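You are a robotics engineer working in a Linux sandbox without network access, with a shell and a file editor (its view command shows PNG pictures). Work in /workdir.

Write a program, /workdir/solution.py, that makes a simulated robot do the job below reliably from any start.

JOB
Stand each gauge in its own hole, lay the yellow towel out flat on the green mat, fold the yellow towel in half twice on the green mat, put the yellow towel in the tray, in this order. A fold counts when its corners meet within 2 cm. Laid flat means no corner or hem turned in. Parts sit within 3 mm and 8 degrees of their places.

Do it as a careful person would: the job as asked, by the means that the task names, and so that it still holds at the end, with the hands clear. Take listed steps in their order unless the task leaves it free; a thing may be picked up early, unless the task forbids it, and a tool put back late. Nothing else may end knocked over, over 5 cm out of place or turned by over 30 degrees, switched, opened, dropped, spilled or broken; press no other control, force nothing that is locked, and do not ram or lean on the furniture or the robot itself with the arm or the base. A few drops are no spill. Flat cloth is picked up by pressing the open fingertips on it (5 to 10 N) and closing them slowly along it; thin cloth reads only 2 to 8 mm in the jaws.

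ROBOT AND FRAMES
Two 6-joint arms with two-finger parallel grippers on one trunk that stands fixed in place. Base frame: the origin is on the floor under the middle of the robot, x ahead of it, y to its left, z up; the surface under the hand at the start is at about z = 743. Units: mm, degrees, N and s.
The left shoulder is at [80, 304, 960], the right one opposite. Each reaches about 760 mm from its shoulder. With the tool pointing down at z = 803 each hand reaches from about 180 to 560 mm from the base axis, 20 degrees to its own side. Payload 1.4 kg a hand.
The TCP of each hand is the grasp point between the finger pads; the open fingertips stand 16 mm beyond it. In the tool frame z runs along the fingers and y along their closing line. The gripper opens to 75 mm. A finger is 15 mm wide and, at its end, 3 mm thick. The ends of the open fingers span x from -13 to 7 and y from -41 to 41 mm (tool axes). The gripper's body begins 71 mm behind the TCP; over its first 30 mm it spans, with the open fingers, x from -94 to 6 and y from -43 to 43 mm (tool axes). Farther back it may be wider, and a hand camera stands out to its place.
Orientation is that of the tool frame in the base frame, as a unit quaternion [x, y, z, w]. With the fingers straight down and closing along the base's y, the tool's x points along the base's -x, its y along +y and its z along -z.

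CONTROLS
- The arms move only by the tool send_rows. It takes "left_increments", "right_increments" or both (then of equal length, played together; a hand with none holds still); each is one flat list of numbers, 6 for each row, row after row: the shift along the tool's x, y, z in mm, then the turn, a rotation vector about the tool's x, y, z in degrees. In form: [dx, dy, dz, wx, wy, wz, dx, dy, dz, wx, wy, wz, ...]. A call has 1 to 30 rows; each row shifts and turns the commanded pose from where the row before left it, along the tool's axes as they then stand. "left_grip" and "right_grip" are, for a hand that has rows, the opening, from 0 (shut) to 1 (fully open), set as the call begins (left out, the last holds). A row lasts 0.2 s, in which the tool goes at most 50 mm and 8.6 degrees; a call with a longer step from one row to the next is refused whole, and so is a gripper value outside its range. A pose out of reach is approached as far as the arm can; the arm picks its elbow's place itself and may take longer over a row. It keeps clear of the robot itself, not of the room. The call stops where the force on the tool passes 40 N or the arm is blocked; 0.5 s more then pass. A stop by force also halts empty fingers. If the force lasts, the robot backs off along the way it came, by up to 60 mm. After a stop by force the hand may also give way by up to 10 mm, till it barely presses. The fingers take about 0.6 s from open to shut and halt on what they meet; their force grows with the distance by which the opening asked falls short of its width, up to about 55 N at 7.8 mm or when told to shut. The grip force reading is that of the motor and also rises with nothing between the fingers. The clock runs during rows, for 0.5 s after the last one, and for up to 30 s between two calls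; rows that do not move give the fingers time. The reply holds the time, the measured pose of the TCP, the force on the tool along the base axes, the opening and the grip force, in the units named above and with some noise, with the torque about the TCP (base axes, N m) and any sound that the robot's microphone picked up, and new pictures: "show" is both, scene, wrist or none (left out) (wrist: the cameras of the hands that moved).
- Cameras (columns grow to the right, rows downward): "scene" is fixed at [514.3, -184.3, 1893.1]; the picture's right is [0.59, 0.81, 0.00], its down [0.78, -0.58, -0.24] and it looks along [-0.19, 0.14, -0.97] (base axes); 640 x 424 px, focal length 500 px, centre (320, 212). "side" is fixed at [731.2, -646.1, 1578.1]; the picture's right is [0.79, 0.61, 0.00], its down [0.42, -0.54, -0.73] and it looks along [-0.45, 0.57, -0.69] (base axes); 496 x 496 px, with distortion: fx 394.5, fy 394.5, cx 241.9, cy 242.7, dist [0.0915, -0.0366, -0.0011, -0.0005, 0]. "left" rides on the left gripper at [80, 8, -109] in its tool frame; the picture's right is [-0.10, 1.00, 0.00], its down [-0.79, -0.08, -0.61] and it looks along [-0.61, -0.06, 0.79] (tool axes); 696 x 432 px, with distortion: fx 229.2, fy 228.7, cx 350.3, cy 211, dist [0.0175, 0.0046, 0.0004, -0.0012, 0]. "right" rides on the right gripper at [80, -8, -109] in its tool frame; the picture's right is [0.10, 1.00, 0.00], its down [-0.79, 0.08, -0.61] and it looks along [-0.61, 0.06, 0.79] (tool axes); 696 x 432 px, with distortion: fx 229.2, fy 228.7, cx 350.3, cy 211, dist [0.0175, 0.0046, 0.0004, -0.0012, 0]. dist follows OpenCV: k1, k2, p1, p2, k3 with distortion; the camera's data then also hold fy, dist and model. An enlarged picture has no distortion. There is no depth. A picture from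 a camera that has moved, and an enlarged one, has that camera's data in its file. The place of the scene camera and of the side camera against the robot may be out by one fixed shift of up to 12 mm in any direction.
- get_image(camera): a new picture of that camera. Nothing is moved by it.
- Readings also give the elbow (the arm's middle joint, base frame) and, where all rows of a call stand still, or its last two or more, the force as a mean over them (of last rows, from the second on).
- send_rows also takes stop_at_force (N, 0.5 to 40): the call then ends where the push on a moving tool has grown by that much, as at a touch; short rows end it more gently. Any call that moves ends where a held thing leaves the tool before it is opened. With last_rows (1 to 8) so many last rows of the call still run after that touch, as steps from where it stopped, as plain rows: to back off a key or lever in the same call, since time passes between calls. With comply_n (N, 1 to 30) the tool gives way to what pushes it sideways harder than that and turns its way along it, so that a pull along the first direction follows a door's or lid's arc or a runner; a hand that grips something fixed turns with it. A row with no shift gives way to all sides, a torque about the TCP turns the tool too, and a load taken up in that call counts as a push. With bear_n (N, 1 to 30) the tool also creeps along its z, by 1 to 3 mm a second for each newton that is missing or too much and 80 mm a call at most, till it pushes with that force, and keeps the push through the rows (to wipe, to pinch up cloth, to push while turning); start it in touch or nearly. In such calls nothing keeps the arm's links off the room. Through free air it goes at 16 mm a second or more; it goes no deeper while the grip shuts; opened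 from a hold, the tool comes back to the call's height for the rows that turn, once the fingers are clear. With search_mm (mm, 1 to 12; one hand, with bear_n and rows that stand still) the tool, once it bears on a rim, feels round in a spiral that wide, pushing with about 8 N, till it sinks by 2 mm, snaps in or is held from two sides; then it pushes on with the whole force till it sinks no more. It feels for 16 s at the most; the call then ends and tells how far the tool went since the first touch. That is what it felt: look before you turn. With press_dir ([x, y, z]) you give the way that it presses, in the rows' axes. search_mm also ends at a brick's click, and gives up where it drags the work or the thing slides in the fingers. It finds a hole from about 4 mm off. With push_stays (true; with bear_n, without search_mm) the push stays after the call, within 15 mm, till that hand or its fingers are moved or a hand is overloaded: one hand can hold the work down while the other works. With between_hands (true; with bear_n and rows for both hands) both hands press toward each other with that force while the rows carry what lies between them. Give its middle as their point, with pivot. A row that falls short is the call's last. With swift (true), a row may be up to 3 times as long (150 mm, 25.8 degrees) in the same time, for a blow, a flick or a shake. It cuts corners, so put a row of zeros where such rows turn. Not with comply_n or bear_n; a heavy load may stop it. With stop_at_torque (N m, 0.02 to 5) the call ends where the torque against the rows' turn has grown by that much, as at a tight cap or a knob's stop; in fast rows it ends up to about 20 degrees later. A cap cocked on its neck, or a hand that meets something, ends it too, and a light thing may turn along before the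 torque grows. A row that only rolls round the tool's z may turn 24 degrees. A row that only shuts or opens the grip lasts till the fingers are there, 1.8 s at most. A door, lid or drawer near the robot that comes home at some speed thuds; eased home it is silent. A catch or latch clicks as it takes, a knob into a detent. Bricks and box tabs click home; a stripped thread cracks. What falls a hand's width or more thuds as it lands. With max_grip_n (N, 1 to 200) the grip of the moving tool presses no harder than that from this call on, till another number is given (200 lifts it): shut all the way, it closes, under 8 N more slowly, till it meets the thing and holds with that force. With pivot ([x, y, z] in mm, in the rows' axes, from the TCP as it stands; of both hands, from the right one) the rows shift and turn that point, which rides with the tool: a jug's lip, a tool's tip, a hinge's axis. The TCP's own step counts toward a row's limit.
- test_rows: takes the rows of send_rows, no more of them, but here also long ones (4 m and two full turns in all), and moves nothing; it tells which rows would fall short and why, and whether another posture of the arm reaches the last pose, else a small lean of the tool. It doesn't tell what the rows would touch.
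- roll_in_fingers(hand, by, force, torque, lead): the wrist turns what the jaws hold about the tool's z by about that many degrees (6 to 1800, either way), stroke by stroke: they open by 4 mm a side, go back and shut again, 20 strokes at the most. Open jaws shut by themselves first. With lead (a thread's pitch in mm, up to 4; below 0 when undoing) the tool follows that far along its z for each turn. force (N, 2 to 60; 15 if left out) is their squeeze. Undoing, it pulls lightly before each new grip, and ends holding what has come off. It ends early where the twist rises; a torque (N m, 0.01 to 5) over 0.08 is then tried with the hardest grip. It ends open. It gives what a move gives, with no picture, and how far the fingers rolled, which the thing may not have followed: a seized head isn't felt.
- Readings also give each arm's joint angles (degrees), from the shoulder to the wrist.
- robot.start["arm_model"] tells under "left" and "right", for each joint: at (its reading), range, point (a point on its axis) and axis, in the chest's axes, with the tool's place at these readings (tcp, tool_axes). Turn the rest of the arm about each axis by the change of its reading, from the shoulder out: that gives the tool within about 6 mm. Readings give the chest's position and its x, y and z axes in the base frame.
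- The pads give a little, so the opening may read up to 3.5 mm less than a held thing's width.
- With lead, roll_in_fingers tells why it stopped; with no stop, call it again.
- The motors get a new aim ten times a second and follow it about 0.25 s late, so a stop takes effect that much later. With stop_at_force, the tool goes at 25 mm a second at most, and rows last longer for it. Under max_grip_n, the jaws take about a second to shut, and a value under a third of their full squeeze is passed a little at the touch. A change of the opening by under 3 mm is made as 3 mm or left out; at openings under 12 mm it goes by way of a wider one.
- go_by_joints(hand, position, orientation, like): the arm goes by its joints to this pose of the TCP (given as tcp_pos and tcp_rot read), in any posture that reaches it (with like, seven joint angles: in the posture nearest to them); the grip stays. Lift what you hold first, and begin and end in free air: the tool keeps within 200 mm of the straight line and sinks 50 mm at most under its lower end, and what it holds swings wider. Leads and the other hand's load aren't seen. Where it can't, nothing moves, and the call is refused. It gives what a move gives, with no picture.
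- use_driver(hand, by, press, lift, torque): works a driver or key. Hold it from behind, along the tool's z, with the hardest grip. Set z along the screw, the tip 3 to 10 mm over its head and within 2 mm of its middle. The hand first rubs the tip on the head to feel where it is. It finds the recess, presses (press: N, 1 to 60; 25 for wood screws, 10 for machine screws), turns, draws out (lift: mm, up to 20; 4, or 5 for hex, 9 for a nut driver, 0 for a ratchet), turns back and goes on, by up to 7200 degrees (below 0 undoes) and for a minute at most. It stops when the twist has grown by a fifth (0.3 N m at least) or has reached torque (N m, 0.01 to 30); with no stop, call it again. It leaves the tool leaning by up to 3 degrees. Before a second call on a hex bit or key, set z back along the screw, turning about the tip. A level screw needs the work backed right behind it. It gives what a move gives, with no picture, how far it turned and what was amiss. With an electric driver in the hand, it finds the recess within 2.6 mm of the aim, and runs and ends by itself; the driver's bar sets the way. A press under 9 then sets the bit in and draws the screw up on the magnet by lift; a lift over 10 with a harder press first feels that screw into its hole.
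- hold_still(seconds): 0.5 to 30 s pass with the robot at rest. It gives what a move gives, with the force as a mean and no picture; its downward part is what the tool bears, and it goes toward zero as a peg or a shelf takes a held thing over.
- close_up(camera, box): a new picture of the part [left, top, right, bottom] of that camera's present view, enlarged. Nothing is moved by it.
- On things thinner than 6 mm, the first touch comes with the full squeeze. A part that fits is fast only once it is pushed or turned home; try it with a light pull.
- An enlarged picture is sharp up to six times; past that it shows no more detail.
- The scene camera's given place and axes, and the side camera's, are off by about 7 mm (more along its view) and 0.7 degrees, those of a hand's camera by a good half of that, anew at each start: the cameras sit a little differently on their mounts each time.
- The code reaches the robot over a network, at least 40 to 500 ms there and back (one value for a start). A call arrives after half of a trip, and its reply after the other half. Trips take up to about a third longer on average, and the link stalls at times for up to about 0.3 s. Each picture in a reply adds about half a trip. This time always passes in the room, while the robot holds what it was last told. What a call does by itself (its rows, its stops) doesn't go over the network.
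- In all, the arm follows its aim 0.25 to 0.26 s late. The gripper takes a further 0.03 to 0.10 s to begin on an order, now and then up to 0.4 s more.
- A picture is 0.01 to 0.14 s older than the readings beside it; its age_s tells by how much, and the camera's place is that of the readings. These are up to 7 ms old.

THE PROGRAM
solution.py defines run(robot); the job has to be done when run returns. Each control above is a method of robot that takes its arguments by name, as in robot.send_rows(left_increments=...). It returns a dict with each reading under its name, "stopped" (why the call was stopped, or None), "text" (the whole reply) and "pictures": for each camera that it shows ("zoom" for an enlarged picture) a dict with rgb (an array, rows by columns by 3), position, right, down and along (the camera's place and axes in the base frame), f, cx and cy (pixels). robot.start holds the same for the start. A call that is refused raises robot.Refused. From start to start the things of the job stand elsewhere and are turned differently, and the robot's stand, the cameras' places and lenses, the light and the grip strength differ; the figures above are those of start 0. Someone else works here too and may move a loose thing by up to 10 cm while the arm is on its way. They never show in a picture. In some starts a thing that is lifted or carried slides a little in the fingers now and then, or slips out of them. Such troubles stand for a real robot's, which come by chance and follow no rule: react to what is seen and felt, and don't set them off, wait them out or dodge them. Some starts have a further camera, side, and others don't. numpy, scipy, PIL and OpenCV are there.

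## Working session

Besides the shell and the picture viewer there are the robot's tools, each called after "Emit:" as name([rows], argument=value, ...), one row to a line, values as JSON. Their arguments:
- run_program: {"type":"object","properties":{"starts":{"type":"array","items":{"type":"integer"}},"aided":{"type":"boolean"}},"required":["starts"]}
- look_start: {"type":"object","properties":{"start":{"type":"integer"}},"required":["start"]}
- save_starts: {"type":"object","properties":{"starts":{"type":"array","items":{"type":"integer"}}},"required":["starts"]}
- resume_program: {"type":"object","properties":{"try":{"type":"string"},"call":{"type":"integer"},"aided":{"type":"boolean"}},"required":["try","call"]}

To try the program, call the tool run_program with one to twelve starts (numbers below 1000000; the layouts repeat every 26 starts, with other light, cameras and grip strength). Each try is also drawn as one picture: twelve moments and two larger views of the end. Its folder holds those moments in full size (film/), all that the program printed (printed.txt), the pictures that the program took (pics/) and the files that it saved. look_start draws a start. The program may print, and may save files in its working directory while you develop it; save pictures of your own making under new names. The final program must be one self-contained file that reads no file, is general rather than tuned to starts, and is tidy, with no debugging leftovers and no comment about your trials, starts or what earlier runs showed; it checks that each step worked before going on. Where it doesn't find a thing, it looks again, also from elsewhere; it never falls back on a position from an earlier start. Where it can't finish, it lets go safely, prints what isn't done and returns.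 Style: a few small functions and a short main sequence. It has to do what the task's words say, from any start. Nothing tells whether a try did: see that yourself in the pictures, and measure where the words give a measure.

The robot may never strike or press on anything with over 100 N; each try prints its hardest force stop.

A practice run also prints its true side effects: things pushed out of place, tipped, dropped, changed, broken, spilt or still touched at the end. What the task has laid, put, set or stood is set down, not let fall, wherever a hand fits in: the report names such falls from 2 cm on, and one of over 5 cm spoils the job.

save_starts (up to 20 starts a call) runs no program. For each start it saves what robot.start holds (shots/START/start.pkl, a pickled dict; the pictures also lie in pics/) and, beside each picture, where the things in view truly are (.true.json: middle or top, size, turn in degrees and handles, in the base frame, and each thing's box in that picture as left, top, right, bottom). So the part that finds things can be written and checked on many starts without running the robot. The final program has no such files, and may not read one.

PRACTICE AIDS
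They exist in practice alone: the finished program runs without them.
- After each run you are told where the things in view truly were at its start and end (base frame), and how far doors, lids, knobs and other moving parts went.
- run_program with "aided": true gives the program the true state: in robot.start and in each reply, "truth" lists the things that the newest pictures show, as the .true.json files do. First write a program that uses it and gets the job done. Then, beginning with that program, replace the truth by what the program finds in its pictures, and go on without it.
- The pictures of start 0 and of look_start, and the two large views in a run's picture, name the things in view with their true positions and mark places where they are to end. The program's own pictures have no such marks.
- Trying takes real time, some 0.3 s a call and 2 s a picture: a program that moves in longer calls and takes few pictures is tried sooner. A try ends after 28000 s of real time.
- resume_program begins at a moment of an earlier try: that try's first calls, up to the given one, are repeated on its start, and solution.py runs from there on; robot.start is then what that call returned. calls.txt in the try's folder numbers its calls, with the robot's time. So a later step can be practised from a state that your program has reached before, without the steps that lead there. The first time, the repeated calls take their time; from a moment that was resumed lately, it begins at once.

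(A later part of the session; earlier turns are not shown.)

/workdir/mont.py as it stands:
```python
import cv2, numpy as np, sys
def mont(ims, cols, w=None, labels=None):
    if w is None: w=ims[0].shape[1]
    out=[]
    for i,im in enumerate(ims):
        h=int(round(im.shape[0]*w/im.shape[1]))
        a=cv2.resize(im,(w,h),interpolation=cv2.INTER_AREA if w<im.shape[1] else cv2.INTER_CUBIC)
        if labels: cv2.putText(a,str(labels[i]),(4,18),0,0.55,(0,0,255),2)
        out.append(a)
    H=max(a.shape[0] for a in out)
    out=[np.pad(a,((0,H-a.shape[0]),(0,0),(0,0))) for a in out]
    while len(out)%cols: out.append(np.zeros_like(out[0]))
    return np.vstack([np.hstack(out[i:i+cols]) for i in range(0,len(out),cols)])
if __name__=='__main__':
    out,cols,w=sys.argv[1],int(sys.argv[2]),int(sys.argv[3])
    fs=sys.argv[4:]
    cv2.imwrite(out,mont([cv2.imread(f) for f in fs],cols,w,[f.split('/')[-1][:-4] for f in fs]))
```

```bash
cd /workdir; cat > cam.py <<'E'
import numpy as np, cv2, json, glob, pickle
def loadpic(f):
    d=json.load(open(f[:-4]+'.json')); d={k:(np.array(v) if isinstance(v,list) else v) for k,v in d.items()}
    d['rgb']=cv2.imread(f)[:,:,::-1].copy(); return d
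def KR(c):
    K=np.array([[c['f'],0,c['cx']],[0,c.get('fy',c['f']),c['cy']],[0,0,1.]])
    return K,np.array([c['right'],c['down'],c['along']]),np.array(c.get('dist',np.zeros(5)),float)
def proj(c,P):
    K,R,D=KR(c); P=np.asarray(P,float); X=(P.reshape(-1,3)-c['position'])@R.T
    x=X[:,0]/X[:,2];y=X[:,1]/X[:,2];r=x*x+y*y;g=1+D[0]*r+D[1]*r*r+D[4]*r**3
    u=x*g+2*D[2]*x*y+D[3]*(r+2*x*x);v=y*g+D[2]*(r+2*y*y)+2*D[3]*x*y
    return np.stack([K[0,0]*u+K[0,2],K[1,1]*v+K[1,2]],-1).reshape(P.shape[:-1]+(2,))
def back(c,uv,z):
    K,R,D=KR(c);uv=np.asarray(uv,float)
    n=cv2.undistortPoints(uv.reshape(-1,1,2),K,D).reshape(-1,2)
    d=np.c_[n,np.ones(len(n))]@R
    return (c['position']+d*((z-c['position'][2])/d[:,2])[:,None]).reshape(uv.shape[:-1]+(3,))
def ortho(c,ctr,half,z,s=2,yaw=0):
    g=np.arange(-half,half,1/s);a=np.radians(yaw)
    U,V=np.meshgrid(g,-g)
    P=np.stack([ctr[0]+U*np.cos(a)-V*np.sin(a),ctr[1]+U*np.sin(a)+V*np.cos(a),U*0+z],-1)
    m=proj(c,P).astype(np.float32)
    return cv2.remap(c['rgb'],m[...,0],m[...,1],cv2.INTER_CUBIC)
def truth(i):
    T={}
    for f in glob.glob(f'shots/{i}/pics/*.true.json'):
        for t in json.load(open(f))['things']: T[t['name']]=t
    return T
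E
python3 -c "
from cam import *
from mont import mont
ims=[]
for i in range(26):
    s=pickle.load(open(f'shots/{i}/start.pkl','rb'));b=truth(i)['oak block']
    ims.append(ortho(s['pictures']['scene'],b['centre'],110,770,1.2,b['yaw'])[:,:,::-1].copy())
cv2.imwrite('v/a.png',mont(ims,7,None,list(range(26))))
"
```

```text
(no output)
```

View /workdir/v/a.png

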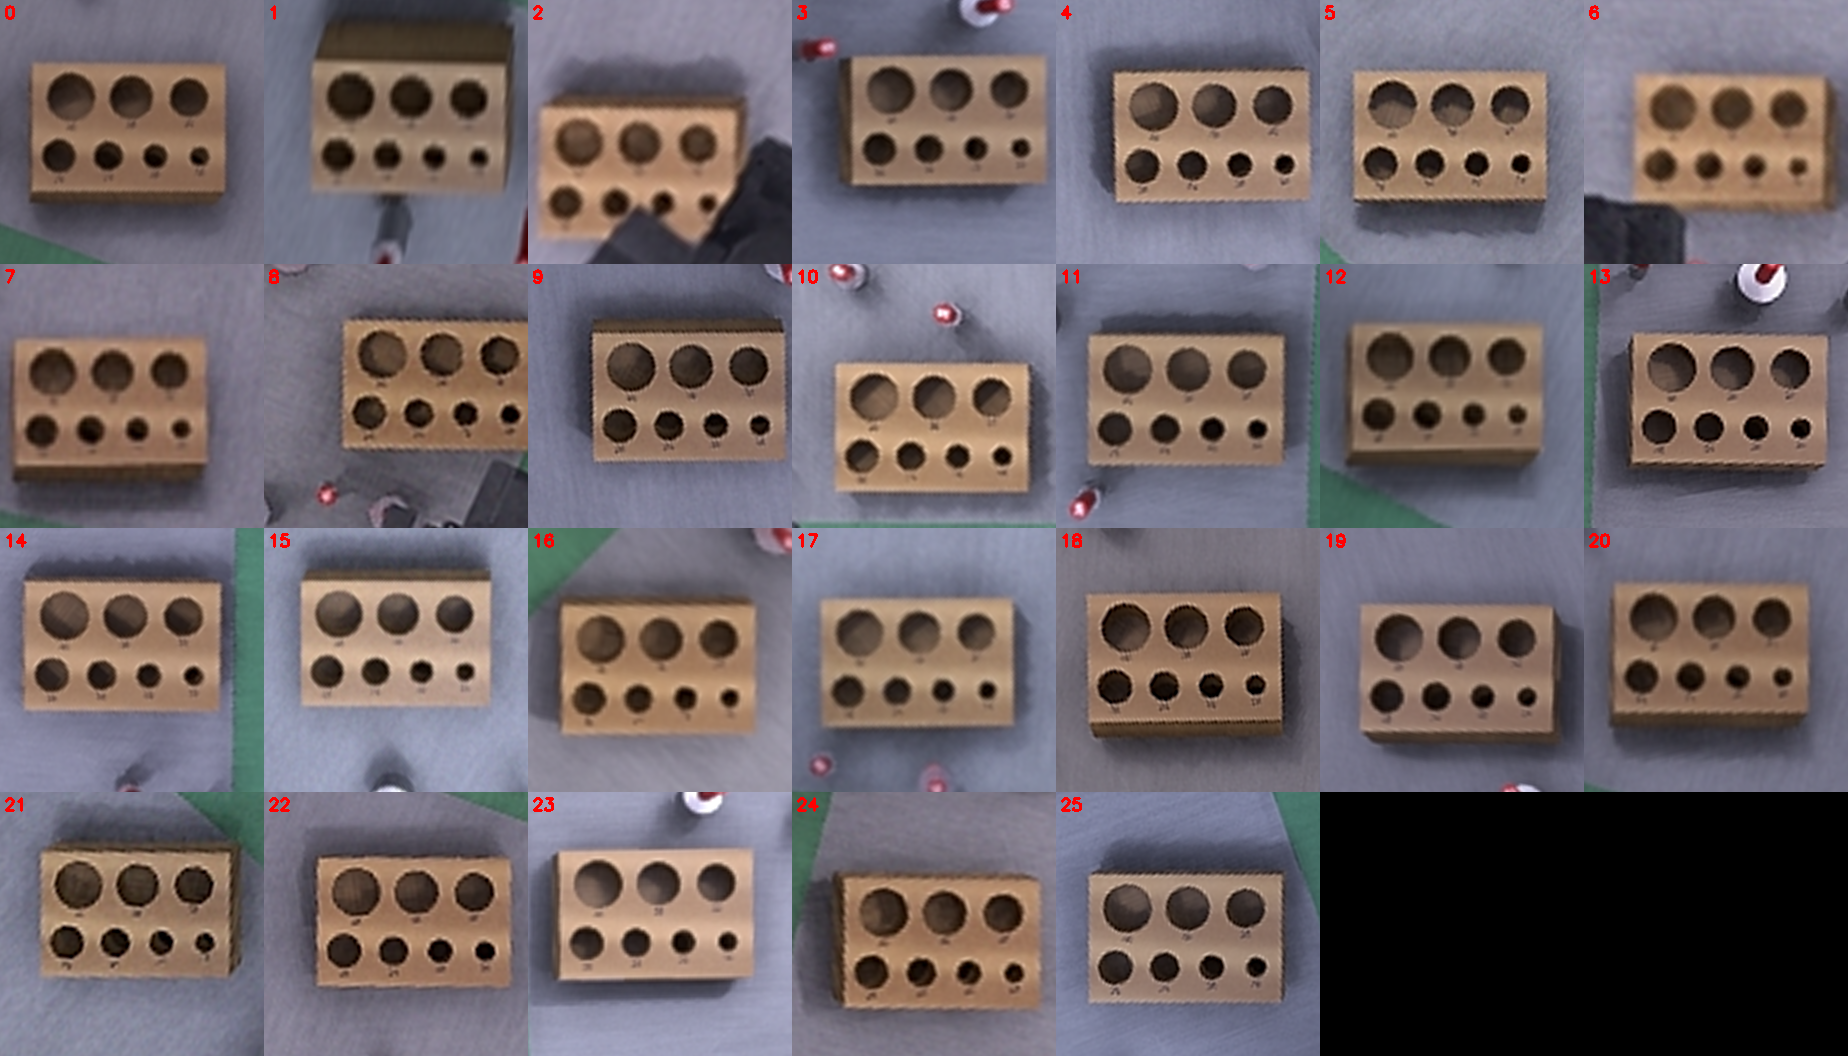

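```bash
cd /workdir; cat > t1.py <<'E'
from cam import *
c=loadpic('runs/003_start0/pics/002_zoom.png')
o=ortho(c,[548,361],130,770,5,20)
cv2.imwrite('v/a.png',o[:,:,::-1])
g=o.astype(float)
m=((g[...,0]-g[...,2])>35)&(g[...,0]>125)
m=cv2.morphologyEx(m.astype(np.uint8),cv2.MORPH_OPEN,np.ones((3,3)))
cs,h=cv2.findContours(m,cv2.RETR_CCOMP,cv2.CHAIN_APPROX_NONE)
big=max(cs,key=cv2.contourArea);r=cv2.minAreaRect(big);print(r,np.array(r[1])/5)
for k,hh in zip(cs,h[0]):
    if hh[3]>=0 and cv2.contourArea(k)>2000:
        e=cv2.fitEllipse(k);print(np.round((np.array(e[0])-r[0])/5,1),np.round(np.array(e[1])/5,2))
E
python3 t1.py
```

```text
((639.6694946289062, 630.9117431640625), (803.1182861328125, 531.0826416015625), 0.13021746277809143) [160.62365723 106.21652832]
[59.2 24.3] [17.24 17.28]
[22.2 24.2] [21.29 21.33]
[-16.9  24. ] [25.28 25.35]
[-57.9  23.8] [29.33 29.39]
[ 50.2 -24.9] [33.21 33.25]
[  2.2 -25.1] [37.19 37.33]
[-47.9 -25.3] [41.05 41.35]
```

View /workdir/v/a.png

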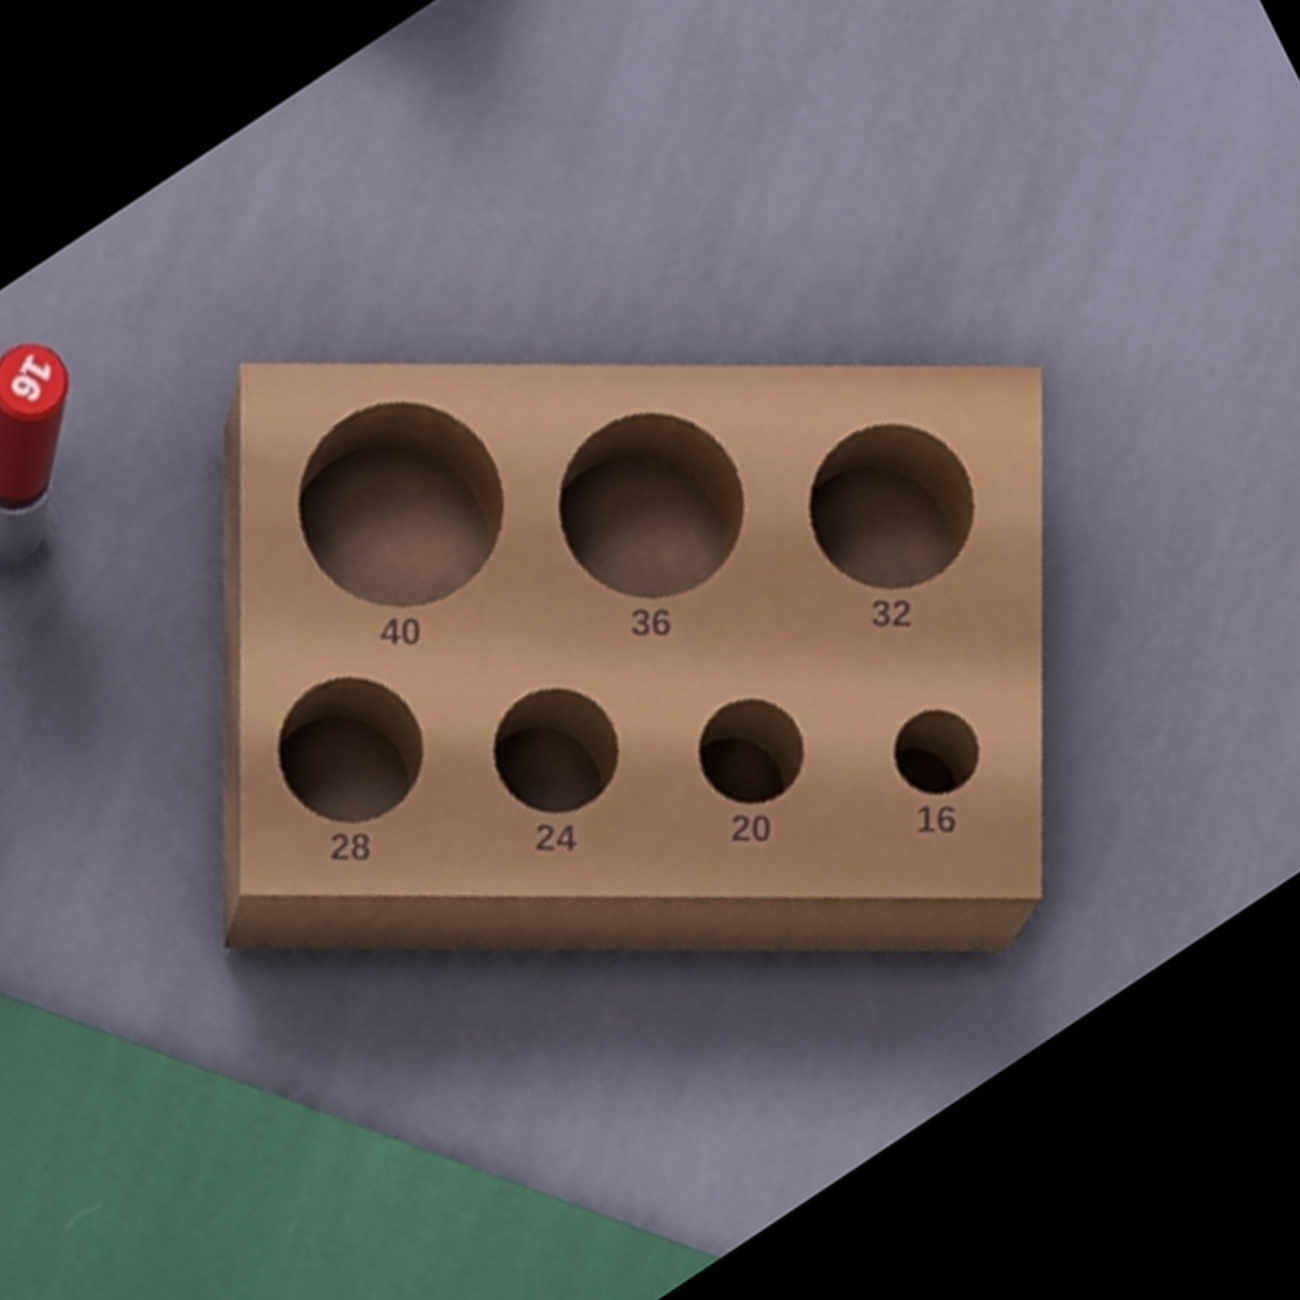

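```bash
cd /workdir; python3 -c "
from cam import *
H={40:(-48,25),36:(2,25),32:(50,25),28:(-58,-24),24:(-17,-24),20:(22,-24),16:(59,-24)}
for i in range(26):
    T=truth(i);b=T['oak block'];a=np.radians(b['yaw']);R=np.array([[np.cos(a),-np.sin(a)],[np.sin(a),np.cos(a)]])
    G={int(t['size'][0]):t['centre'][:2] for n,t in T.items() if 'gauge' in n}
    P=np.array(list(G.values()));D=np.linalg.norm(P[:,None]-P,axis=2)+np.eye(7)*999
    print(i,[(d,int(np.hypot(*(np.array(G[d])-[60,300]))),int(np.hypot(*(R@h+b['centre'][:2]-[60,300])))) for d,h in H.items()],int(D.min()))
"
cat > solution.py <<'E'
import numpy as np, time, os, pickle
from scipy.spatial.transform import Rotation as Rot
def rot(v): return Rot.from_rotvec(v,degrees=True).as_matrix()
def down(yaw=0,tilt=0): return rot([0,0,yaw])@rot([0,-tilt,0])@np.diag([-1.,1,-1])
LOG=[]
def run(robot):
    S={'r':robot.start}
    t0=time.time();print('wall',t0)
    def pose(h): r=S['r']; return np.array(r[h+'_tcp_pos']),Rot.from_quat(r[h+'_tcp_rot']).as_matrix()
    def rows(p0,R0,p1,R1,n):
        w=Rot.from_matrix(R0.T@R1).as_rotvec(degrees=True)/n;out=[];R=R0
        for i in range(n):
            out+=list(R.T@(p1-p0)/n)+list(w);R=R@rot(w)
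        return [float(x) for x in out]
    def go(h,p,R,show='wrist',extra=2):
        p=np.array(p,float);p0,R0=pose(h)
        n=int(max(np.linalg.norm(p-p0)/45,Rot.from_matrix(R0.T@R).magnitude()*57.3/8))+1
        r=robot.send_rows(**{h+'_increments':rows(p0,R0,p,R,n)+[0]*6*extra},show=show);S['r']=r;LOG.append((h,p,R,r))
        p0,R0=pose(h)
        print(h,p,np.round(p0-p,1),np.round(Rot.from_matrix(R0@R.T).as_rotvec(degrees=True),1),r[h+'_wrist_force'],r[h+'_joint angles'],r['stopped'],r['time'],round(time.time()-t0,1))
    b=[t for t in robot.start['truth'] if t['name']=='oak block'][0]['centre']
    x,y=b[:2]
    for p,yaw,tilt in [((x-200,y,950),0,0),((x-160,y+80,920),-30,10),((x-160,y-80,920),30,10),((x-120,y,900),0,20),((x-60,y,900),0,40),((x-20,y,920),0,55),((x-60,y+80,900),-40,40),((x-60,y-80,900),40,40),((x-120,y+130,900),-80,10),((x-150,y-130,900),80,10),((x-250,y,900),0,0),((x-300,y,1000),0,20),((x-200,y,950),0,0)]:
        go('left',p,down(yaw,tilt))
    for d in [(2,0,0),(2,0,0),(2,0,0),(-2,0,0),(-2,0,0),(-2,0,0),(0,2,0),(0,2,0),(0,2,0),(0,-2,0),(0,-2,0),(0,-2,0),(0,0,2),(0,0,2),(0,0,2),(0,0,-2),(0,0,-2),(0,0,-2)]:
        r=robot.send_rows(left_increments=list(d)+[0]*9);print(d,r['left_tcp_pos'],r['left_joint angles'],r['left_wrist_force'],r['time'],round(time.time()-t0,1))
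    for i in range(3):
        r=robot.hold_still(seconds=1.5);print(r['left_tcp_pos'],r['left_joint angles'],r['left_wrist_force'],r['time'],round(time.time()-t0,1))
    pickle.dump((robot.start,LOG),open('log.pkl','wb'))
    print('wall',time.time())
E
```

```text
0 [(40, 232, 439), (36, 438, 488), (32, 352, 536), (28, 285, 442), (24, 157, 481), (20, 213, 518), (16, 362, 554)] 51
1 [(40, 262, 561), (36, 202, 515), (32, 349, 473), (28, 492, 552), (24, 316, 513), (20, 205, 477), (16, 382, 443)] 63
2 [(40, 181, 578), (36, 280, 531), (32, 410, 486), (28, 335, 575), (24, 181, 535), (20, 308, 497), (16, 295, 462)] 54
3 [(40, 394, 532), (36, 407, 534), (32, 468, 539), (28, 271, 582), (24, 315, 582), (20, 504, 584), (16, 360, 589)] 62
4 [(40, 465, 666), (36, 398, 616), (32, 339, 568), (28, 381, 681), (24, 531, 641), (20, 504, 602), (16, 414, 566)] 72
5 [(40, 371, 499), (36, 313, 539), (32, 342, 579), (28, 352, 524), (24, 241, 554), (20, 279, 584), (16, 410, 614)] 56
6 [(40, 284, 580), (36, 272, 581), (32, 423, 586), (28, 379, 531), (24, 433, 531), (20, 277, 534), (16, 371, 539)] 61
7 [(40, 377, 514), (36, 547, 564), (32, 360, 612), (28, 347, 506), (24, 444, 547), (20, 458, 586), (16, 312, 623)] 52
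8 [(40, 561, 483), (36, 340, 496), (32, 356, 513), (28, 243, 433), (24, 301, 443), (20, 297, 457), (16, 360, 472)] 56
9 [(40, 470, 608), (36, 314, 559), (32, 206, 511), (28, 388, 627), (24, 331, 587), (20, 218, 549), (16, 456, 514)] 89
10 [(40, 417, 331), (36, 161, 381), (32, 189, 429), (28, 314, 330), (24, 294, 369), (20, 392, 408), (16, 245, 444)] 58
11 [(40, 297, 491), (36, 541, 489), (32, 590, 492), (28, 249, 443), (24, 270, 440), (20, 390, 440), (16, 225, 444)] 45
12 [(40, 368, 518), (36, 386, 561), (32, 566, 603), (28, 255, 537), (24, 258, 570), (20, 399, 603), (16, 317, 635)] 62
13 [(40, 392, 470), (36, 313, 468), (32, 254, 470), (28, 418, 520), (24, 332, 517), (20, 250, 517), (16, 384, 520)] 62
14 [(40, 257, 448), (36, 163, 445), (32, 340, 446), (28, 176, 401), (24, 419, 396), (20, 294, 396), (16, 277, 399)] 66
15 [(40, 529, 635), (36, 405, 592), (32, 341, 552), (28, 266, 621), (24, 413, 584), (20, 300, 550), (16, 361, 518)] 52
16 [(40, 430, 603), (36, 363, 563), (32, 365, 526), (28, 490, 640), (24, 431, 608), (20, 263, 579), (16, 309, 553)] 54
17 [(40, 310, 451), (36, 183, 500), (32, 515, 548), (28, 190, 437), (24, 341, 478), (20, 419, 517), (16, 243, 554)] 54
18 [(40, 552, 549), (36, 251, 599), (32, 369, 647), (28, 337, 538), (24, 345, 579), (20, 446, 618), (16, 276, 655)] 77
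19 [(40, 574, 505), (36, 366, 552), (32, 248, 597), (28, 302, 479), (24, 509, 519), (20, 427, 557), (16, 310, 593)] 62
20 [(40, 427, 600), (36, 352, 649), (32, 331, 696), (28, 453, 602), (24, 524, 642), (20, 297, 679), (16, 304, 715)] 58
21 [(40, 218, 633), (36, 316, 596), (32, 400, 562), (28, 375, 611), (24, 408, 578), (20, 321, 548), (16, 258, 521)] 64
22 [(40, 225, 543), (36, 182, 497), (32, 335, 452), (28, 340, 539), (24, 478, 499), (20, 259, 462), (16, 279, 426)] 68
23 [(40, 270, 487), (36, 443, 484), (32, 410, 485), (28, 335, 537), (24, 270, 533), (20, 326, 533), (16, 339, 535)] 53
24 [(40, 344, 546), (36, 267, 536), (32, 412, 532), (28, 296, 596), (24, 386, 588), (20, 190, 583), (16, 356, 580)] 61
25 [(40, 453, 572), (36, 392, 549), (32, 285, 530), (28, 316, 536), (24, 300, 515), (20, 188, 496), (16, 215, 481)] 57
```

Emit:
run_program(starts=[0,1,2,5], aided=true)

```text
start 0: the program ran to its end; ended at 55 s after 34 calls; force stops 0; side effects: none; picture: runs/004_start0/film.png
truly, at the start (base frame, mm): oak block middle [548.0, 361.0, 755.0], turned 20.0 degrees; sixteen millimetre gauge middle [419.0, 350.0, 771.0], turned -100.0 degrees; twenty millimetre gauge middle [217.0, 445.0, 771.0], turned -179.0 degrees; twenty-four millimetre gauge middle [217.0, 301.0, 771.0], turned 148.0 degrees; twenty-eight millimetre gauge middle [251.0, 512.0, 771.0], turned 42.0 degrees; thirty-two millimetre gauge middle [412.0, 299.0, 771.0], turned -82.0 degrees; thirty-six millimetre gauge middle [451.0, 498.0, 771.0], turned 126.0 degrees; forty millimetre gauge middle [282.0, 368.0, 771.0], turned -151.0 degrees; yellow towel middle [333.0, -134.0, 763.0], its own corners [[322.0, -191.0, 744.0], [372.0, -224.0, 790.0], [435.0, -115.0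, 744.0], [260.0, -10.0, 744.0]], 29% lying open; green mat top [455.0, 0.0, 743.0], turned -90.0 degrees; tray top [370.0, -385.0, 744.0], turned -90.0 degrees
truly, at the end (base frame, mm): oak block middle [548.0, 361.0, 755.0], turned 20.0 degrees; sixteen millimetre gauge middle [419.0, 350.0, 771.0], turned -100.0 degrees; twenty millimetre gauge middle [217.0, 445.0, 771.0], turned -179.0 degrees; twenty-four millimetre gauge middle [217.0, 301.0, 771.0], turned 148.0 degrees; twenty-eight millimetre gauge middle [251.0, 512.0, 771.0], turned 42.0 degrees; thirty-two millimetre gauge middle [412.0, 299.0, 771.0], turned -82.0 degrees; thirty-six millimetre gauge middle [451.0, 498.0, 771.0], turned 126.0 degrees; forty millimetre gauge middle [282.0, 368.0, 771.0], turned -151.0 degrees; yellow towel middle [333.0, -134.0, 763.0], its own corners [[322.0, -191.0, 744.0], [372.0, -224.0, 790.0], [435.0, -115.0, 744.0], [260.0, -10.0, 744.0]], 29% lying open; green mat top [455.0, 0.0, 743.0], turned -90.0 degrees; tray top [370.0, -385.0, 744.0], turned -90.0 degrees
.5, 92.0, -10.4] None 27.9 44.6
left [ 248.  361. 1000.] [-4.9  2.   0.1] [-0.   0.3  0.1] [-0.3, -0.7, -1.8] [-20.6, -25.2, 0.0, 119.2, 67.5, 83.2, -19.3] None 29.5 48.6
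left [348. 361. 950.] [-2.9 -5.9  0.2] [-1.8 -0.7 -1.4] [-7.2, 0.5, -3.2] [-10.3, 13.4, 0.0, 96.3, 70.0, 88.1, -11.7] None 31.1 52.3
(2, 0, 0) [344.9, 355.1, 950.3] [-10.3, 13.3, 0.0, 96.3, 70.1, 88.1, -11.6] [-3.7, -0.2, -1.7] 32.1 53.5
(2, 0, 0) [344.9, 355.2, 950.4] [-10.3, 13.3, 0.0, 96.3, 70.0, 88.1, -11.6] [-2.9, 0.4, -2.3] 33.1 54.3
(2, 0, 0) [344.9, 355.1, 950.4] [-10.3, 13.3, 0.0, 96.3, 70.0, 88.1, -11.6] [1.9, 1.0, -0.3] 34.1 55.3
(-2, 0, 0) [344.9, 355.1, 950.4] [-10.3, 13.3, 0.0, 96.3, 70.1, 88.1, -11.6] [-2.6, 0.4, -1.2] 35.0 56.5
(-2, 0, 0) [344.9, 355.1, 950.5] [-10.3, 13.3, 0.0, 96.3, 70.1, 88.1, -11.6] [-4.7, -0.2, -1.5] 36.0 57.6
(-2, 0, 0) [345.0, 355.1, 950.8] [-10.2, 13.4, 0.0, 96.2, 70.1, 88.1, -11.6] [-5.7, 0.3, -3.2] 37.0 58.2
(0, 2, 0) [345.1, 355.4, 951.3] [-10.3, 13.4, 0.0, 96.0, 70.2, 88.1, -11.6] [-6.6, -1.0, -3.2] 38.0 59.4
(0, 2, 0) [345.1, 356.5, 951.3] [-10.5, 13.4, 0.0, 96.0, 70.2, 88.2, -11.6] [-7.3, -0.6, -3.4] 38.9 60.0
(0, 2, 0) [345.1, 357.0, 951.4] [-10.6, 13.4, 0.0, 96.0, 70.2, 88.2, -11.7] [-7.4, -2.1, -3.2] 39.9 60.7
(0, -2, 0) [345.3, 356.4, 951.5] [-10.5, 13.4, 0.0, 95.9, 70.2, 88.2, -11.6] [-6.6, -1.5, -4.1] 40.8 61.5
(0, -2, 0) [345.4, 355.7, 951.5] [-10.3, 13.4, 0.0, 95.9, 70.2, 88.2, -11.6] [-5.7, -0.6, -2.9] 41.8 62.2
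(0, -2, 0) [345.6, 355.2, 951.6] [-10.2, 13.4, 0.0, 95.9, 70.2, 88.2, -11.6] [-6.3, -0.6, -3.2] 42.8 63.0
(0, 0, 2) [346.2, 355.1, 951.5] [-10.2, 13.4, 0.0, 95.9, 70.2, 88.2, -11.5] [-5.3, 0.0, -2.2] 43.7 64.4
(0, 0, 2) [346.4, 355.2, 951.4] [-10.2, 13.4, 0.0, 95.9, 70.1, 88.2, -11.5] [-2.8, 0.8, 0.7] 44.7 65.4
(0, 0, 2) [346.6, 355.2, 951.3] [-10.2, 13.4, 0.0, 95.9, 70.1, 88.2, -11.5] [-3.4, 0.7, 1.4] 45.7 66.3
(0, 0, -2) [346.5, 355.1, 951.4] [-10.2, 13.4, 0.0, 95.9, 70.1, 88.2, -11.5] [-4.3, -0.1, 0.4] 46.6 67.3
(0, 0, -2) [346.3, 355.1, 951.5] [-10.2, 13.4, 0.0, 95.9, 70.2, 88.2, -11.5] [-4.3, 0.0, -2.0] 47.6 68.1
(0, 0, -2) [346.1, 355.0, 951.6] [-10.2, 13.4, 0.0, 95.9, 70.2, 88.2, -11.4] [-5.7, -0.1, -2.9] 48.6 68.9
[346.2, 355.0, 951.7] [-10.2, 13.5, 0.0, 95.8, 70.3, 88.2, -11.4] [-5.9, -0.7, -1.8] 50.6 70.9
[346.4, 355.0, 951.8] [-10.2, 13.5, 0.0, 95.8, 70.3, 88.2, -11.4] [-4.8, -0.2, -3.4] 52.7 72.3
[346.5, 355.0, 951.9] [-10.1, 13.5, 0.0, 95.7, 70.3, 88.2, -11.4] [-6.0, -0.7, -2.2] 54.7 73.8
wall 1798188768.4072645

start 1: the program ran to its end; ended at 58 s after 34 calls; force stops 0; side effects: none; picture: runs/004_start1/film.png
truly, at the start (base frame, mm): oak block middle [567.0, 305.0, 755.0], turned -156.0 degrees; sixteen millimetre gauge middle [442.0, 327.0, 771.0], turned 140.0 degrees; twenty millimetre gauge middle [265.0, 307.0, 771.0], turned -77.0 degrees; twenty-four millimetre gauge middle [373.0, 345.0, 771.0], turned -66.0 degrees; twenty-eight millimetre gauge middle [537.0, 422.0, 771.0], turned 25.0 degrees; thirty-two millimetre gauge middle [388.0, 421.0, 771.0], turned -86.0 degrees; thirty-six millimetre gauge middle [250.0, 229.0, 771.0], turned 156.0 degrees; forty millimetre gauge middle [322.0, 278.0, 771.0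], turned -43.0 degrees; yellow towel middle [374.0, -144.0, 764.0], its own corners [[379.0, -191.0, 744.0], [462.0, -206.0, 772.0], [487.0, -156.0, 744.0], [315.0, -13.0, 744.0]], 28% lying open; green mat top [505.0, -50.0, 743.0], turned -90.0 degrees; tray top [420.0, -435.0, 744.0], turned -90.0 degrees
truly, at the end (base frame, mm): oak block middle [567.0, 305.0, 755.0], turned -156.0 degrees; sixteen millimetre gauge middle [442.0, 327.0, 771.0], turned 140.0 degrees; twenty millimetre gauge middle [265.0, 307.0, 771.0], turned -77.0 degrees; twenty-four millimetre gauge middle [373.0, 345.0, 771.0], turned -66.0 degrees; twenty-eight millimetre gauge middle [537.0, 422.0, 771.0], turned 25.0 degrees; thirty-two millimetre gauge middle [388.0, 421.0, 771.0], turned -86.0 degrees; thirty-six millimetre gauge middle [250.0, 229.0, 771.0], turned 156.0 degrees; forty millimetre gauge middle [322.0, 278.0, 771.0], turned -43.0 degrees; yellow towel middle [374.0, -144.0, 764.0], its own corners [[379.0, -191.0, 744.0], [462.0, -206.0, 772.0], [487.0, -156.0, 744.0], [315.0, -13.0, 744.0]], 28% lying open; green mat top [505.0, -50.0, 743.0], turned -90.0 degrees; tray top [420.0, -435.0, 744.0], turned -90.0 degrees
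 [1.6 0.6 1.3] [7.7, -1.2, 0.2] [-0.2, 9.3, 0.0, 112.0, 59.2, 91.5, 1.1] None 29.5 44.3
left [ 267.  305. 1000.] [5.  2.4 7.2] [-0.3 -3.4  0.3] [1.0, -2.1, 2.8] [-2.5, -24.8, 0.0, 118.2, 63.3, 88.9, -2.0] None 31.2 46.9
left [367. 305. 950.] [-11.1  -3.3 -10.9] [-1.3  1.5 -1.3] [-7.3, 1.0, -3.8] [-0.8, 16.9, 0.0, 94.8, 69.9, 88.7, -2.1] None 32.9 49.3
(2, 0, 0) [355.9, 301.7, 939.2] [-0.8, 16.9, 0.0, 94.8, 69.9, 88.7, -2.1] [-2.8, 0.7, -1.1] 34.0 50.1
(2, 0, 0) [355.9, 301.6, 939.3] [-0.7, 16.8, 0.0, 94.8, 69.9, 88.7, -2.1] [-1.3, 1.3, -1.0] 35.0 51.0
(2, 0, 0) [355.9, 301.6, 939.3] [-0.7, 16.8, 0.0, 94.8, 69.9, 88.7, -2.1] [2.4, 1.2, -0.5] 36.0 51.8
(-2, 0, 0) [355.9, 301.7, 939.3] [-0.7, 16.8, 0.0, 94.8, 69.9, 88.7, -2.1] [0.1, 0.5, -0.4] 37.1 52.7
(-2, 0, 0) [355.9, 301.6, 939.3] [-0.7, 16.8, 0.0, 94.7, 69.9, 88.7, -2.1] [-3.3, 0.2, -1.3] 38.1 53.6
(-2, 0, 0) [356.0, 301.5, 939.3] [-0.7, 16.9, 0.0, 94.7, 70.0, 88.7, -2.1] [-6.7, 0.8, -2.6] 39.1 54.9
(0, 2, 0) [356.1, 301.9, 939.4] [-0.8, 16.9, 0.0, 94.7, 70.0, 88.7, -2.1] [-5.6, -0.6, -2.9] 40.2 55.8
(0, 2, 0) [356.1, 303.1, 939.2] [-1.0, 16.9, 0.0, 94.7, 70.0, 88.8, -2.1] [-6.2, -0.4, -3.3] 41.2 56.5
(0, 2, 0) [356.2, 303.5, 939.3] [-1.1, 16.9, 0.0, 94.7, 70.0, 88.8, -2.2] [-5.1, -0.9, -2.0] 42.2 57.2
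(0, -2, 0) [356.3, 303.5, 939.3] [-1.0, 16.9, 0.0, 94.6, 70.0, 88.8, -2.2] [-5.8, -0.5, -1.4] 43.3 57.9
(0, -2, 0) [356.4, 302.6, 939.4] [-0.9, 16.9, 0.0, 94.6, 70.0, 88.8, -2.1] [-6.6, 0.2, -2.9] 44.3 59.1
(0, -2, 0) [356.6, 302.0, 939.5] [-0.7, 16.9, 0.0, 94.6, 70.0, 88.8, -2.1] [-5.3, 1.1, -1.7] 45.4 59.8
(0, 0, 2) [356.8, 301.9, 939.5] [-0.7, 16.9, 0.0, 94.6, 69.9, 88.8, -2.1] [-4.2, 0.1, -1.8] 46.4 60.7
(0, 0, 2) [357.0, 301.9, 939.4] [-0.7, 16.9, 0.0, 94.6, 69.9, 88.8, -2.1] [-3.2, 1.1, -0.8] 47.4 61.6
(0, 0, 2) [357.4, 301.6, 939.3] [-0.7, 16.9, 0.0, 94.6, 69.8, 88.8, -2.1] [-2.7, 0.9, 1.0] 48.5 62.5
(0, 0, -2) [357.2, 301.6, 939.3] [-0.7, 16.9, 0.0, 94.6, 69.9, 88.8, -2.1] [-4.1, 0.5, -0.5] 49.5 63.9
(0, 0, -2) [357.0, 301.6, 939.5] [-0.7, 16.9, 0.0, 94.5, 70.0, 88.8, -2.1] [-5.0, 0.1, -2.0] 50.5 64.9
(0, 0, -2) [356.9, 301.6, 939.6] [-0.7, 16.9, 0.0, 94.5, 70.0, 88.8, -2.1] [-4.9, 0.7, -1.8] 51.5 65.9
[357.1, 301.5, 939.7] [-0.7, 16.9, 0.0, 94.5, 70.0, 88.8, -2.0] [-5.8, 1.5, -2.0] 53.7 67.5
[357.2, 301.5, 939.8] [-0.7, 17.0, 0.0, 94.4, 70.0, 88.8, -2.0] [-5.1, -0.1, -1.6] 55.8 69.8
[357.3, 301.5, 939.8] [-0.7, 17.0, 0.0, 94.4, 70.0, 88.8, -2.0] [-4.2, 0.4, -2.0] 57.9 71.7
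wall 1798188767.772651

start 2: the program ran to its end; ended at 56 s after 34 calls; force stops 0; side effects: none; picture: runs/004_start2/film.png
truly, at the start (base frame, mm): oak block middle [581.0, 369.0, 755.0], turned -156.0 degrees; sixteen millimetre gauge middle [350.0, 355.0, 771.0], turned 38.0 degrees; twenty millimetre gauge middle [329.0, 451.0, 771.0], turned -106.0 degrees; twenty-four millimetre gauge middle [220.0, 215.0, 771.0], turned -139.0 degrees; twenty-eight millimetre gauge middle [395.0, 324.0, 771.0], turned 86.0 degrees; thirty-two millimetre gauge middle [464.0, 227.0, 771.0], turned -171.0 degrees; thirty-six millimetre gauge middle [335.0, 245.0, 771.0], turned -96.0 degrees; forty millimetre gauge middle [241.0, 318.0, 771.0], turned -150.0 degrees; yellow towel middle [306.0, -195.0, 762.0], its own corners [[308.0, -246.0, 744.0], [375.0, -261.0, 777.0], [420.0, -151.0, 744.0], [208.0, -70.0, 744.0]], 33% lying open; green mat top [455.0, -100.0, 743.0], turned -90.0 degrees; tray top [370.0, -485.0, 744.0], turned -90.0 degrees
truly, at the end (base frame, mm): oak block middle [581.0, 369.0, 755.0], turned -156.0 degrees; sixteen millimetre gauge middle [350.0, 355.0, 771.0], turned 38.0 degrees; twenty millimetre gauge middle [329.0, 451.0, 771.0], turned -106.0 degrees; twenty-four millimetre gauge middle [220.0, 215.0, 771.0], turned -139.0 degrees; twenty-eight millimetre gauge middle [395.0, 324.0, 771.0], turned 86.0 degrees; thirty-two millimetre gauge middle [464.0, 227.0, 771.0], turned -171.0 degrees; thirty-six millimetre gauge middle [335.0, 245.0, 771.0], turned -96.0 degrees; forty millimetre gauge middle [241.0, 318.0, 771.0], turned -150.0 degrees; yellow towel middle [306.0, -195.0, 762.0], its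 own corners [[308.0, -246.0, 744.0], [375.0, -261.0, 777.0], [420.0, -151.0, 744.0], [208.0, -70.0, 744.0]], 33% lying open; green mat top [455.0, -100.0, 743.0], turned -90.0 degrees; tray top [370.0, -485.0, 744.0], turned -90.0 degrees
.5, 60.0, 91.9, -10.2] None 28.8 44.0
left [ 281.  369. 1000.] [2.9 3.5 7.5] [ 0.2 -2.1  0. ] [2.3, -0.6, 4.6] [-19.5, -18.0, 0.0, 113.5, 63.5, 83.1, -18.3] None 30.4 46.4
left [381. 369. 950.] [-9.7 -4.5 -9.7] [-1.7  0.7 -1.5] [-7.1, -0.1, -3.4] [-10.8, 20.9, 0.0, 88.9, 71.3, 88.5, -12.3] None 32.0 48.7
(2, 0, 0) [371.1, 364.6, 940.5] [-10.8, 20.9, 0.0, 88.8, 71.3, 88.5, -12.3] [-5.5, -0.4, -1.7] 33.0 49.5
(2, 0, 0) [371.1, 364.5, 940.6] [-10.8, 20.9, 0.0, 88.8, 71.3, 88.5, -12.3] [-0.7, 1.1, -1.3] 33.9 50.2
(2, 0, 0) [371.1, 364.6, 940.7] [-10.8, 20.9, 0.0, 88.8, 71.3, 88.5, -12.3] [2.3, 1.0, -0.3] 34.9 51.5
(-2, 0, 0) [371.1, 364.5, 940.7] [-10.8, 20.9, 0.0, 88.8, 71.3, 88.5, -12.3] [0.8, 0.7, -0.2] 35.9 52.3
(-2, 0, 0) [371.1, 364.4, 940.6] [-10.8, 20.9, 0.0, 88.8, 71.3, 88.5, -12.3] [-2.7, 1.3, -1.6] 36.8 53.1
(-2, 0, 0) [371.0, 364.3, 940.6] [-10.7, 20.9, 0.0, 88.8, 71.4, 88.5, -12.3] [-6.3, 0.2, -3.0] 37.8 54.0
(0, 2, 0) [371.0, 364.6, 940.8] [-10.8, 21.0, 0.0, 88.7, 71.4, 88.5, -12.3] [-8.2, -1.3, -4.0] 38.8 54.8
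(0, 2, 0) [371.2, 365.0, 941.6] [-10.9, 21.0, 0.0, 88.6, 71.5, 88.5, -12.3] [-7.7, -1.5, -3.6] 39.7 55.5
(0, 2, 0) [372.1, 366.2, 942.1] [-11.0, 21.0, 0.0, 88.3, 71.5, 88.5, -12.3] [-8.5, -2.7, -2.9] 40.7 57.0
(0, -2, 0) [372.5, 365.2, 942.1] [-10.9, 21.0, 0.0, 88.3, 71.5, 88.5, -12.3] [-6.4, -0.8, -2.9] 41.7 57.8
(0, -2, 0) [372.4, 364.3, 942.4] [-10.8, 21.0, 0.0, 88.3, 71.5, 88.5, -12.3] [-7.1, -0.8, -2.4] 42.6 58.6
(0, -2, 0) [372.2, 364.0, 942.6] [-10.7, 21.0, 0.0, 88.3, 71.6, 88.5, -12.2] [-7.5, 0.1, -3.6] 43.6 59.3
(0, 0, 2) [372.4, 363.9, 942.6] [-10.7, 21.0, 0.0, 88.3, 71.6, 88.5, -12.1] [-5.7, -0.6, -1.9] 44.6 60.0
(0, 0, 2) [372.7, 363.9, 942.4] [-10.7, 21.0, 0.0, 88.3, 71.5, 88.5, -12.1] [-3.7, 1.0, 1.4] 45.5 60.7
(0, 0, 2) [373.3, 364.0, 942.0] [-10.7, 21.0, 0.0, 88.3, 71.4, 88.5, -12.1] [-2.1, 0.4, 1.2] 46.5 62.1
(0, 0, -2) [373.1, 364.0, 942.0] [-10.7, 21.0, 0.0, 88.3, 71.4, 88.5, -12.1] [-0.5, -0.2, 1.7] 47.5 62.9
(0, 0, -2) [372.8, 363.9, 942.1] [-10.7, 21.0, 0.0, 88.3, 71.5, 88.5, -12.1] [-1.7, 1.0, -0.2] 48.5 63.7
(0, 0, -2) [372.5, 363.9, 942.2] [-10.7, 21.0, 0.0, 88.3, 71.6, 88.5, -12.1] [-5.2, -0.3, -2.4] 49.4 64.7
[372.6, 363.9, 942.2] [-10.7, 21.0, 0.0, 88.2, 71.6, 88.5, -12.1] [-5.0, -0.2, -2.4] 51.5 66.3
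[372.7, 363.8, 942.3] [-10.6, 21.0, 0.0, 88.2, 71.6, 88.5, -12.1] [-4.9, -0.3, -1.9] 53.5 68.4
[372.8, 363.8, 942.4] [-10.6, 21.1, 0.0, 88.2, 71.6, 88.6, -12.1] [-5.1, -0.7, -1.7] 55.6 69.8
wall 1798188765.3637433

start 5: the program ran to its end; ended at 62 s after 34 calls; force stops 0; side effects: none; picture: runs/004_start5/film.png
truly, at the start (base frame, mm): oak block middle [611.0, 345.0, 755.0], turned 42.0 degrees; sixteen millimetre gauge middle [448.0, 433.0, 771.0], turned -42.0 degrees; twenty millimetre gauge middle [328.0, 221.0, 771.0], turned 70.0 degrees; twenty-four millimetre gauge middle [300.0, 270.0, 771.0], turned -142.0 degrees; twenty-eight millimetre gauge middle [396.0, 407.0, 771.0], turned -97.0 degrees; thirty-two millimetre gauge middle [401.0, 265.0, 771.0], turned -100.0 degrees; thirty-six millimetre gauge middle [371.0, 339.0, 771.0], turned 86.0 degrees; forty millimetre gauge middle [374.0, 499.0, 771.0], turned -69.0 degrees; yellow towel middle [331.0, -192.0, 763.0], its own corners [[317.0, -240.0, 744.0], [427.0, -219.0, 773.0], [438.0, -172.0, 744.0], [235.0, -97.0, 743.0]], 27% lying open; green mat top [505.0, -50.0, 743.0], turned -90.0 degrees; tray top [420.0, -435.0, 744.0], turned -90.0 degrees; tray middle [420.0, -435.0, 755.0], turned -90.0 degrees
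truly, at the end (base frame, mm): oak block middle [611.0, 345.0, 755.0], turned 42.0 degrees; sixteen millimetre gauge middle [448.0, 433.0, 771.0], turned -42.0 degrees; twenty millimetre gauge middle [328.0, 221.0, 771.0], turned 70.0 degrees; twenty-four millimetre gauge middle [300.0, 270.0, 771.0], turned -142.0 degrees; twenty-eight millimetre gauge middle [396.0, 407.0, 771.0], turned -97.0 degrees; thirty-two millimetre gauge middle [401.0, 265.0, 771.0], turned -100.0 degrees; thirty-six millimetre gauge middle [371.0, 339.0, 771.0], turned 86.0 degrees; forty millimetre gauge middle [374.0, 499.0, 771.0], turned -69.0 degrees; yellow towel middle [331.0, -192.0, 763.0], its own corners [[317.0, -240.0, 744.0], [427.0, -219.0, 773.0], [438.0, -172.0, 744.0], [235.0, -97.0, 743.0]], 27% lying open; green mat top [505.0, -50.0, 743.0], turned -90.0 degrees; tray top [420.0, -435.0, 744.0], turned -90.0 degrees; tray middle [420.0, -435.0, 755.0], turned -90.0 degrees
1 1.5] [8.8, 0.6, 0.1] [-6.9, 18.1, 0.0, 100.6, 61.2, 91.6, -5.4] None 31.0 42.8
left [ 311.  345. 1000.] [4.  2.3 7.1] [ 0.2 -2.   0. ] [5.2, -0.2, 3.8] [-11.3, -13.1, 0.0, 110.2, 61.2, 86.0, -10.5] None 32.8 45.3
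left [411. 345. 950.] [-10.4  -4.   -8.5] [-1.8  0.7 -1.4] [-9.0, 0.6, -4.6] [-6.7, 26.6, 0.0, 80.5, 73.7, 88.2, -8.1] None 34.6 48.5
(2, 0, 0) [400.8, 341.4, 942.1] [-6.7, 26.6, 0.0, 80.4, 73.8, 88.2, -8.1] [-3.1, 0.3, -0.6] 35.9 49.4
(2, 0, 0) [400.6, 341.4, 942.1] [-6.7, 26.6, 0.0, 80.4, 73.8, 88.3, -8.1] [-1.1, 0.4, 0.4] 37.0 50.2
(2, 0, 0) [400.8, 341.5, 942.1] [-6.7, 26.5, 0.0, 80.5, 73.7, 88.3, -8.1] [4.6, 0.5, 1.6] 38.1 51.1
(-2, 0, 0) [400.6, 341.3, 942.1] [-6.7, 26.6, 0.0, 80.4, 73.8, 88.3, -8.1] [1.6, 0.4, 0.5] 39.2 52.5
(-2, 0, 0) [400.5, 341.3, 942.1] [-6.7, 26.6, 0.0, 80.4, 73.9, 88.3, -8.1] [-4.2, 0.4, -1.8] 40.3 53.3
(-2, 0, 0) [400.4, 341.3, 942.2] [-6.7, 26.6, 0.0, 80.4, 73.9, 88.3, -8.1] [-7.7, -0.4, -3.9] 41.4 54.1
(0, 2, 0) [400.0, 342.1, 942.4] [-6.9, 26.6, 0.0, 80.3, 74.0, 88.3, -8.1] [-9.1, -1.0, -3.4] 42.6 54.8
(0, 2, 0) [399.9, 342.9, 942.4] [-7.0, 26.6, 0.0, 80.3, 74.0, 88.3, -8.1] [-8.3, -1.6, -3.2] 43.7 55.6
(0, 2, 0) [399.8, 343.4, 942.5] [-7.0, 26.6, 0.0, 80.3, 74.0, 88.3, -8.2] [-8.1, -2.8, -3.2] 44.8 57.0
(0, -2, 0) [399.8, 343.2, 942.6] [-7.0, 26.6, 0.0, 80.2, 74.1, 88.3, -8.1] [-8.0, -1.1, -3.3] 45.9 58.0
(0, -2, 0) [400.2, 342.4, 942.6] [-6.9, 26.7, 0.0, 80.2, 74.1, 88.3, -8.1] [-8.7, -0.7, -3.1] 47.0 59.0
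(0, -2, 0) [400.4, 341.4, 942.7] [-6.7, 26.7, 0.0, 80.2, 74.1, 88.3, -8.1] [-6.7, -0.4, -2.9] 48.1 60.2
(0, 0, 2) [400.8, 341.4, 942.6] [-6.7, 26.7, 0.0, 80.2, 74.0, 88.3, -8.1] [-2.6, 0.2, -0.4] 49.3 61.2
(0, 0, 2) [401.0, 341.4, 942.3] [-6.7, 26.7, 0.0, 80.2, 73.9, 88.3, -8.1] [-1.4, -0.2, 0.2] 50.4 62.5
(0, 0, 2) [401.1, 341.4, 942.2] [-6.7, 26.7, 0.0, 80.2, 73.9, 88.3, -8.1] [-0.6, 0.9, 1.1] 51.5 63.5
(0, 0, -2) [401.0, 341.4, 942.2] [-6.7, 26.7, 0.0, 80.2, 73.9, 88.3, -8.1] [-4.0, -0.7, -0.5] 52.6 64.4
(0, 0, -2) [400.8, 341.4, 942.3] [-6.7, 26.7, 0.0, 80.2, 74.0, 88.3, -8.1] [-5.4, -0.6, -1.5] 53.7 65.4
(0, 0, -2) [400.6, 341.3, 942.4] [-6.7, 26.7, 0.0, 80.1, 74.1, 88.3, -8.1] [-6.7, -0.5, -3.1] 54.9 66.2
[400.8, 341.3, 942.5] [-6.7, 26.7, 0.0, 80.1, 74.1, 88.3, -8.1] [-8.0, 0.1, -2.4] 57.1 68.2
[401.0, 341.3, 942.6] [-6.7, 26.7, 0.0, 80.0, 74.1, 88.3, -8.1] [-6.5, -0.2, -3.1] 59.3 69.9
[401.1, 341.3, 942.7] [-6.7, 26.7, 0.0, 80.0, 74.1, 88.3, -8.1] [-6.7, -1.0, -3.0] 61.5 71.3
wall 1798188771.8381898
```

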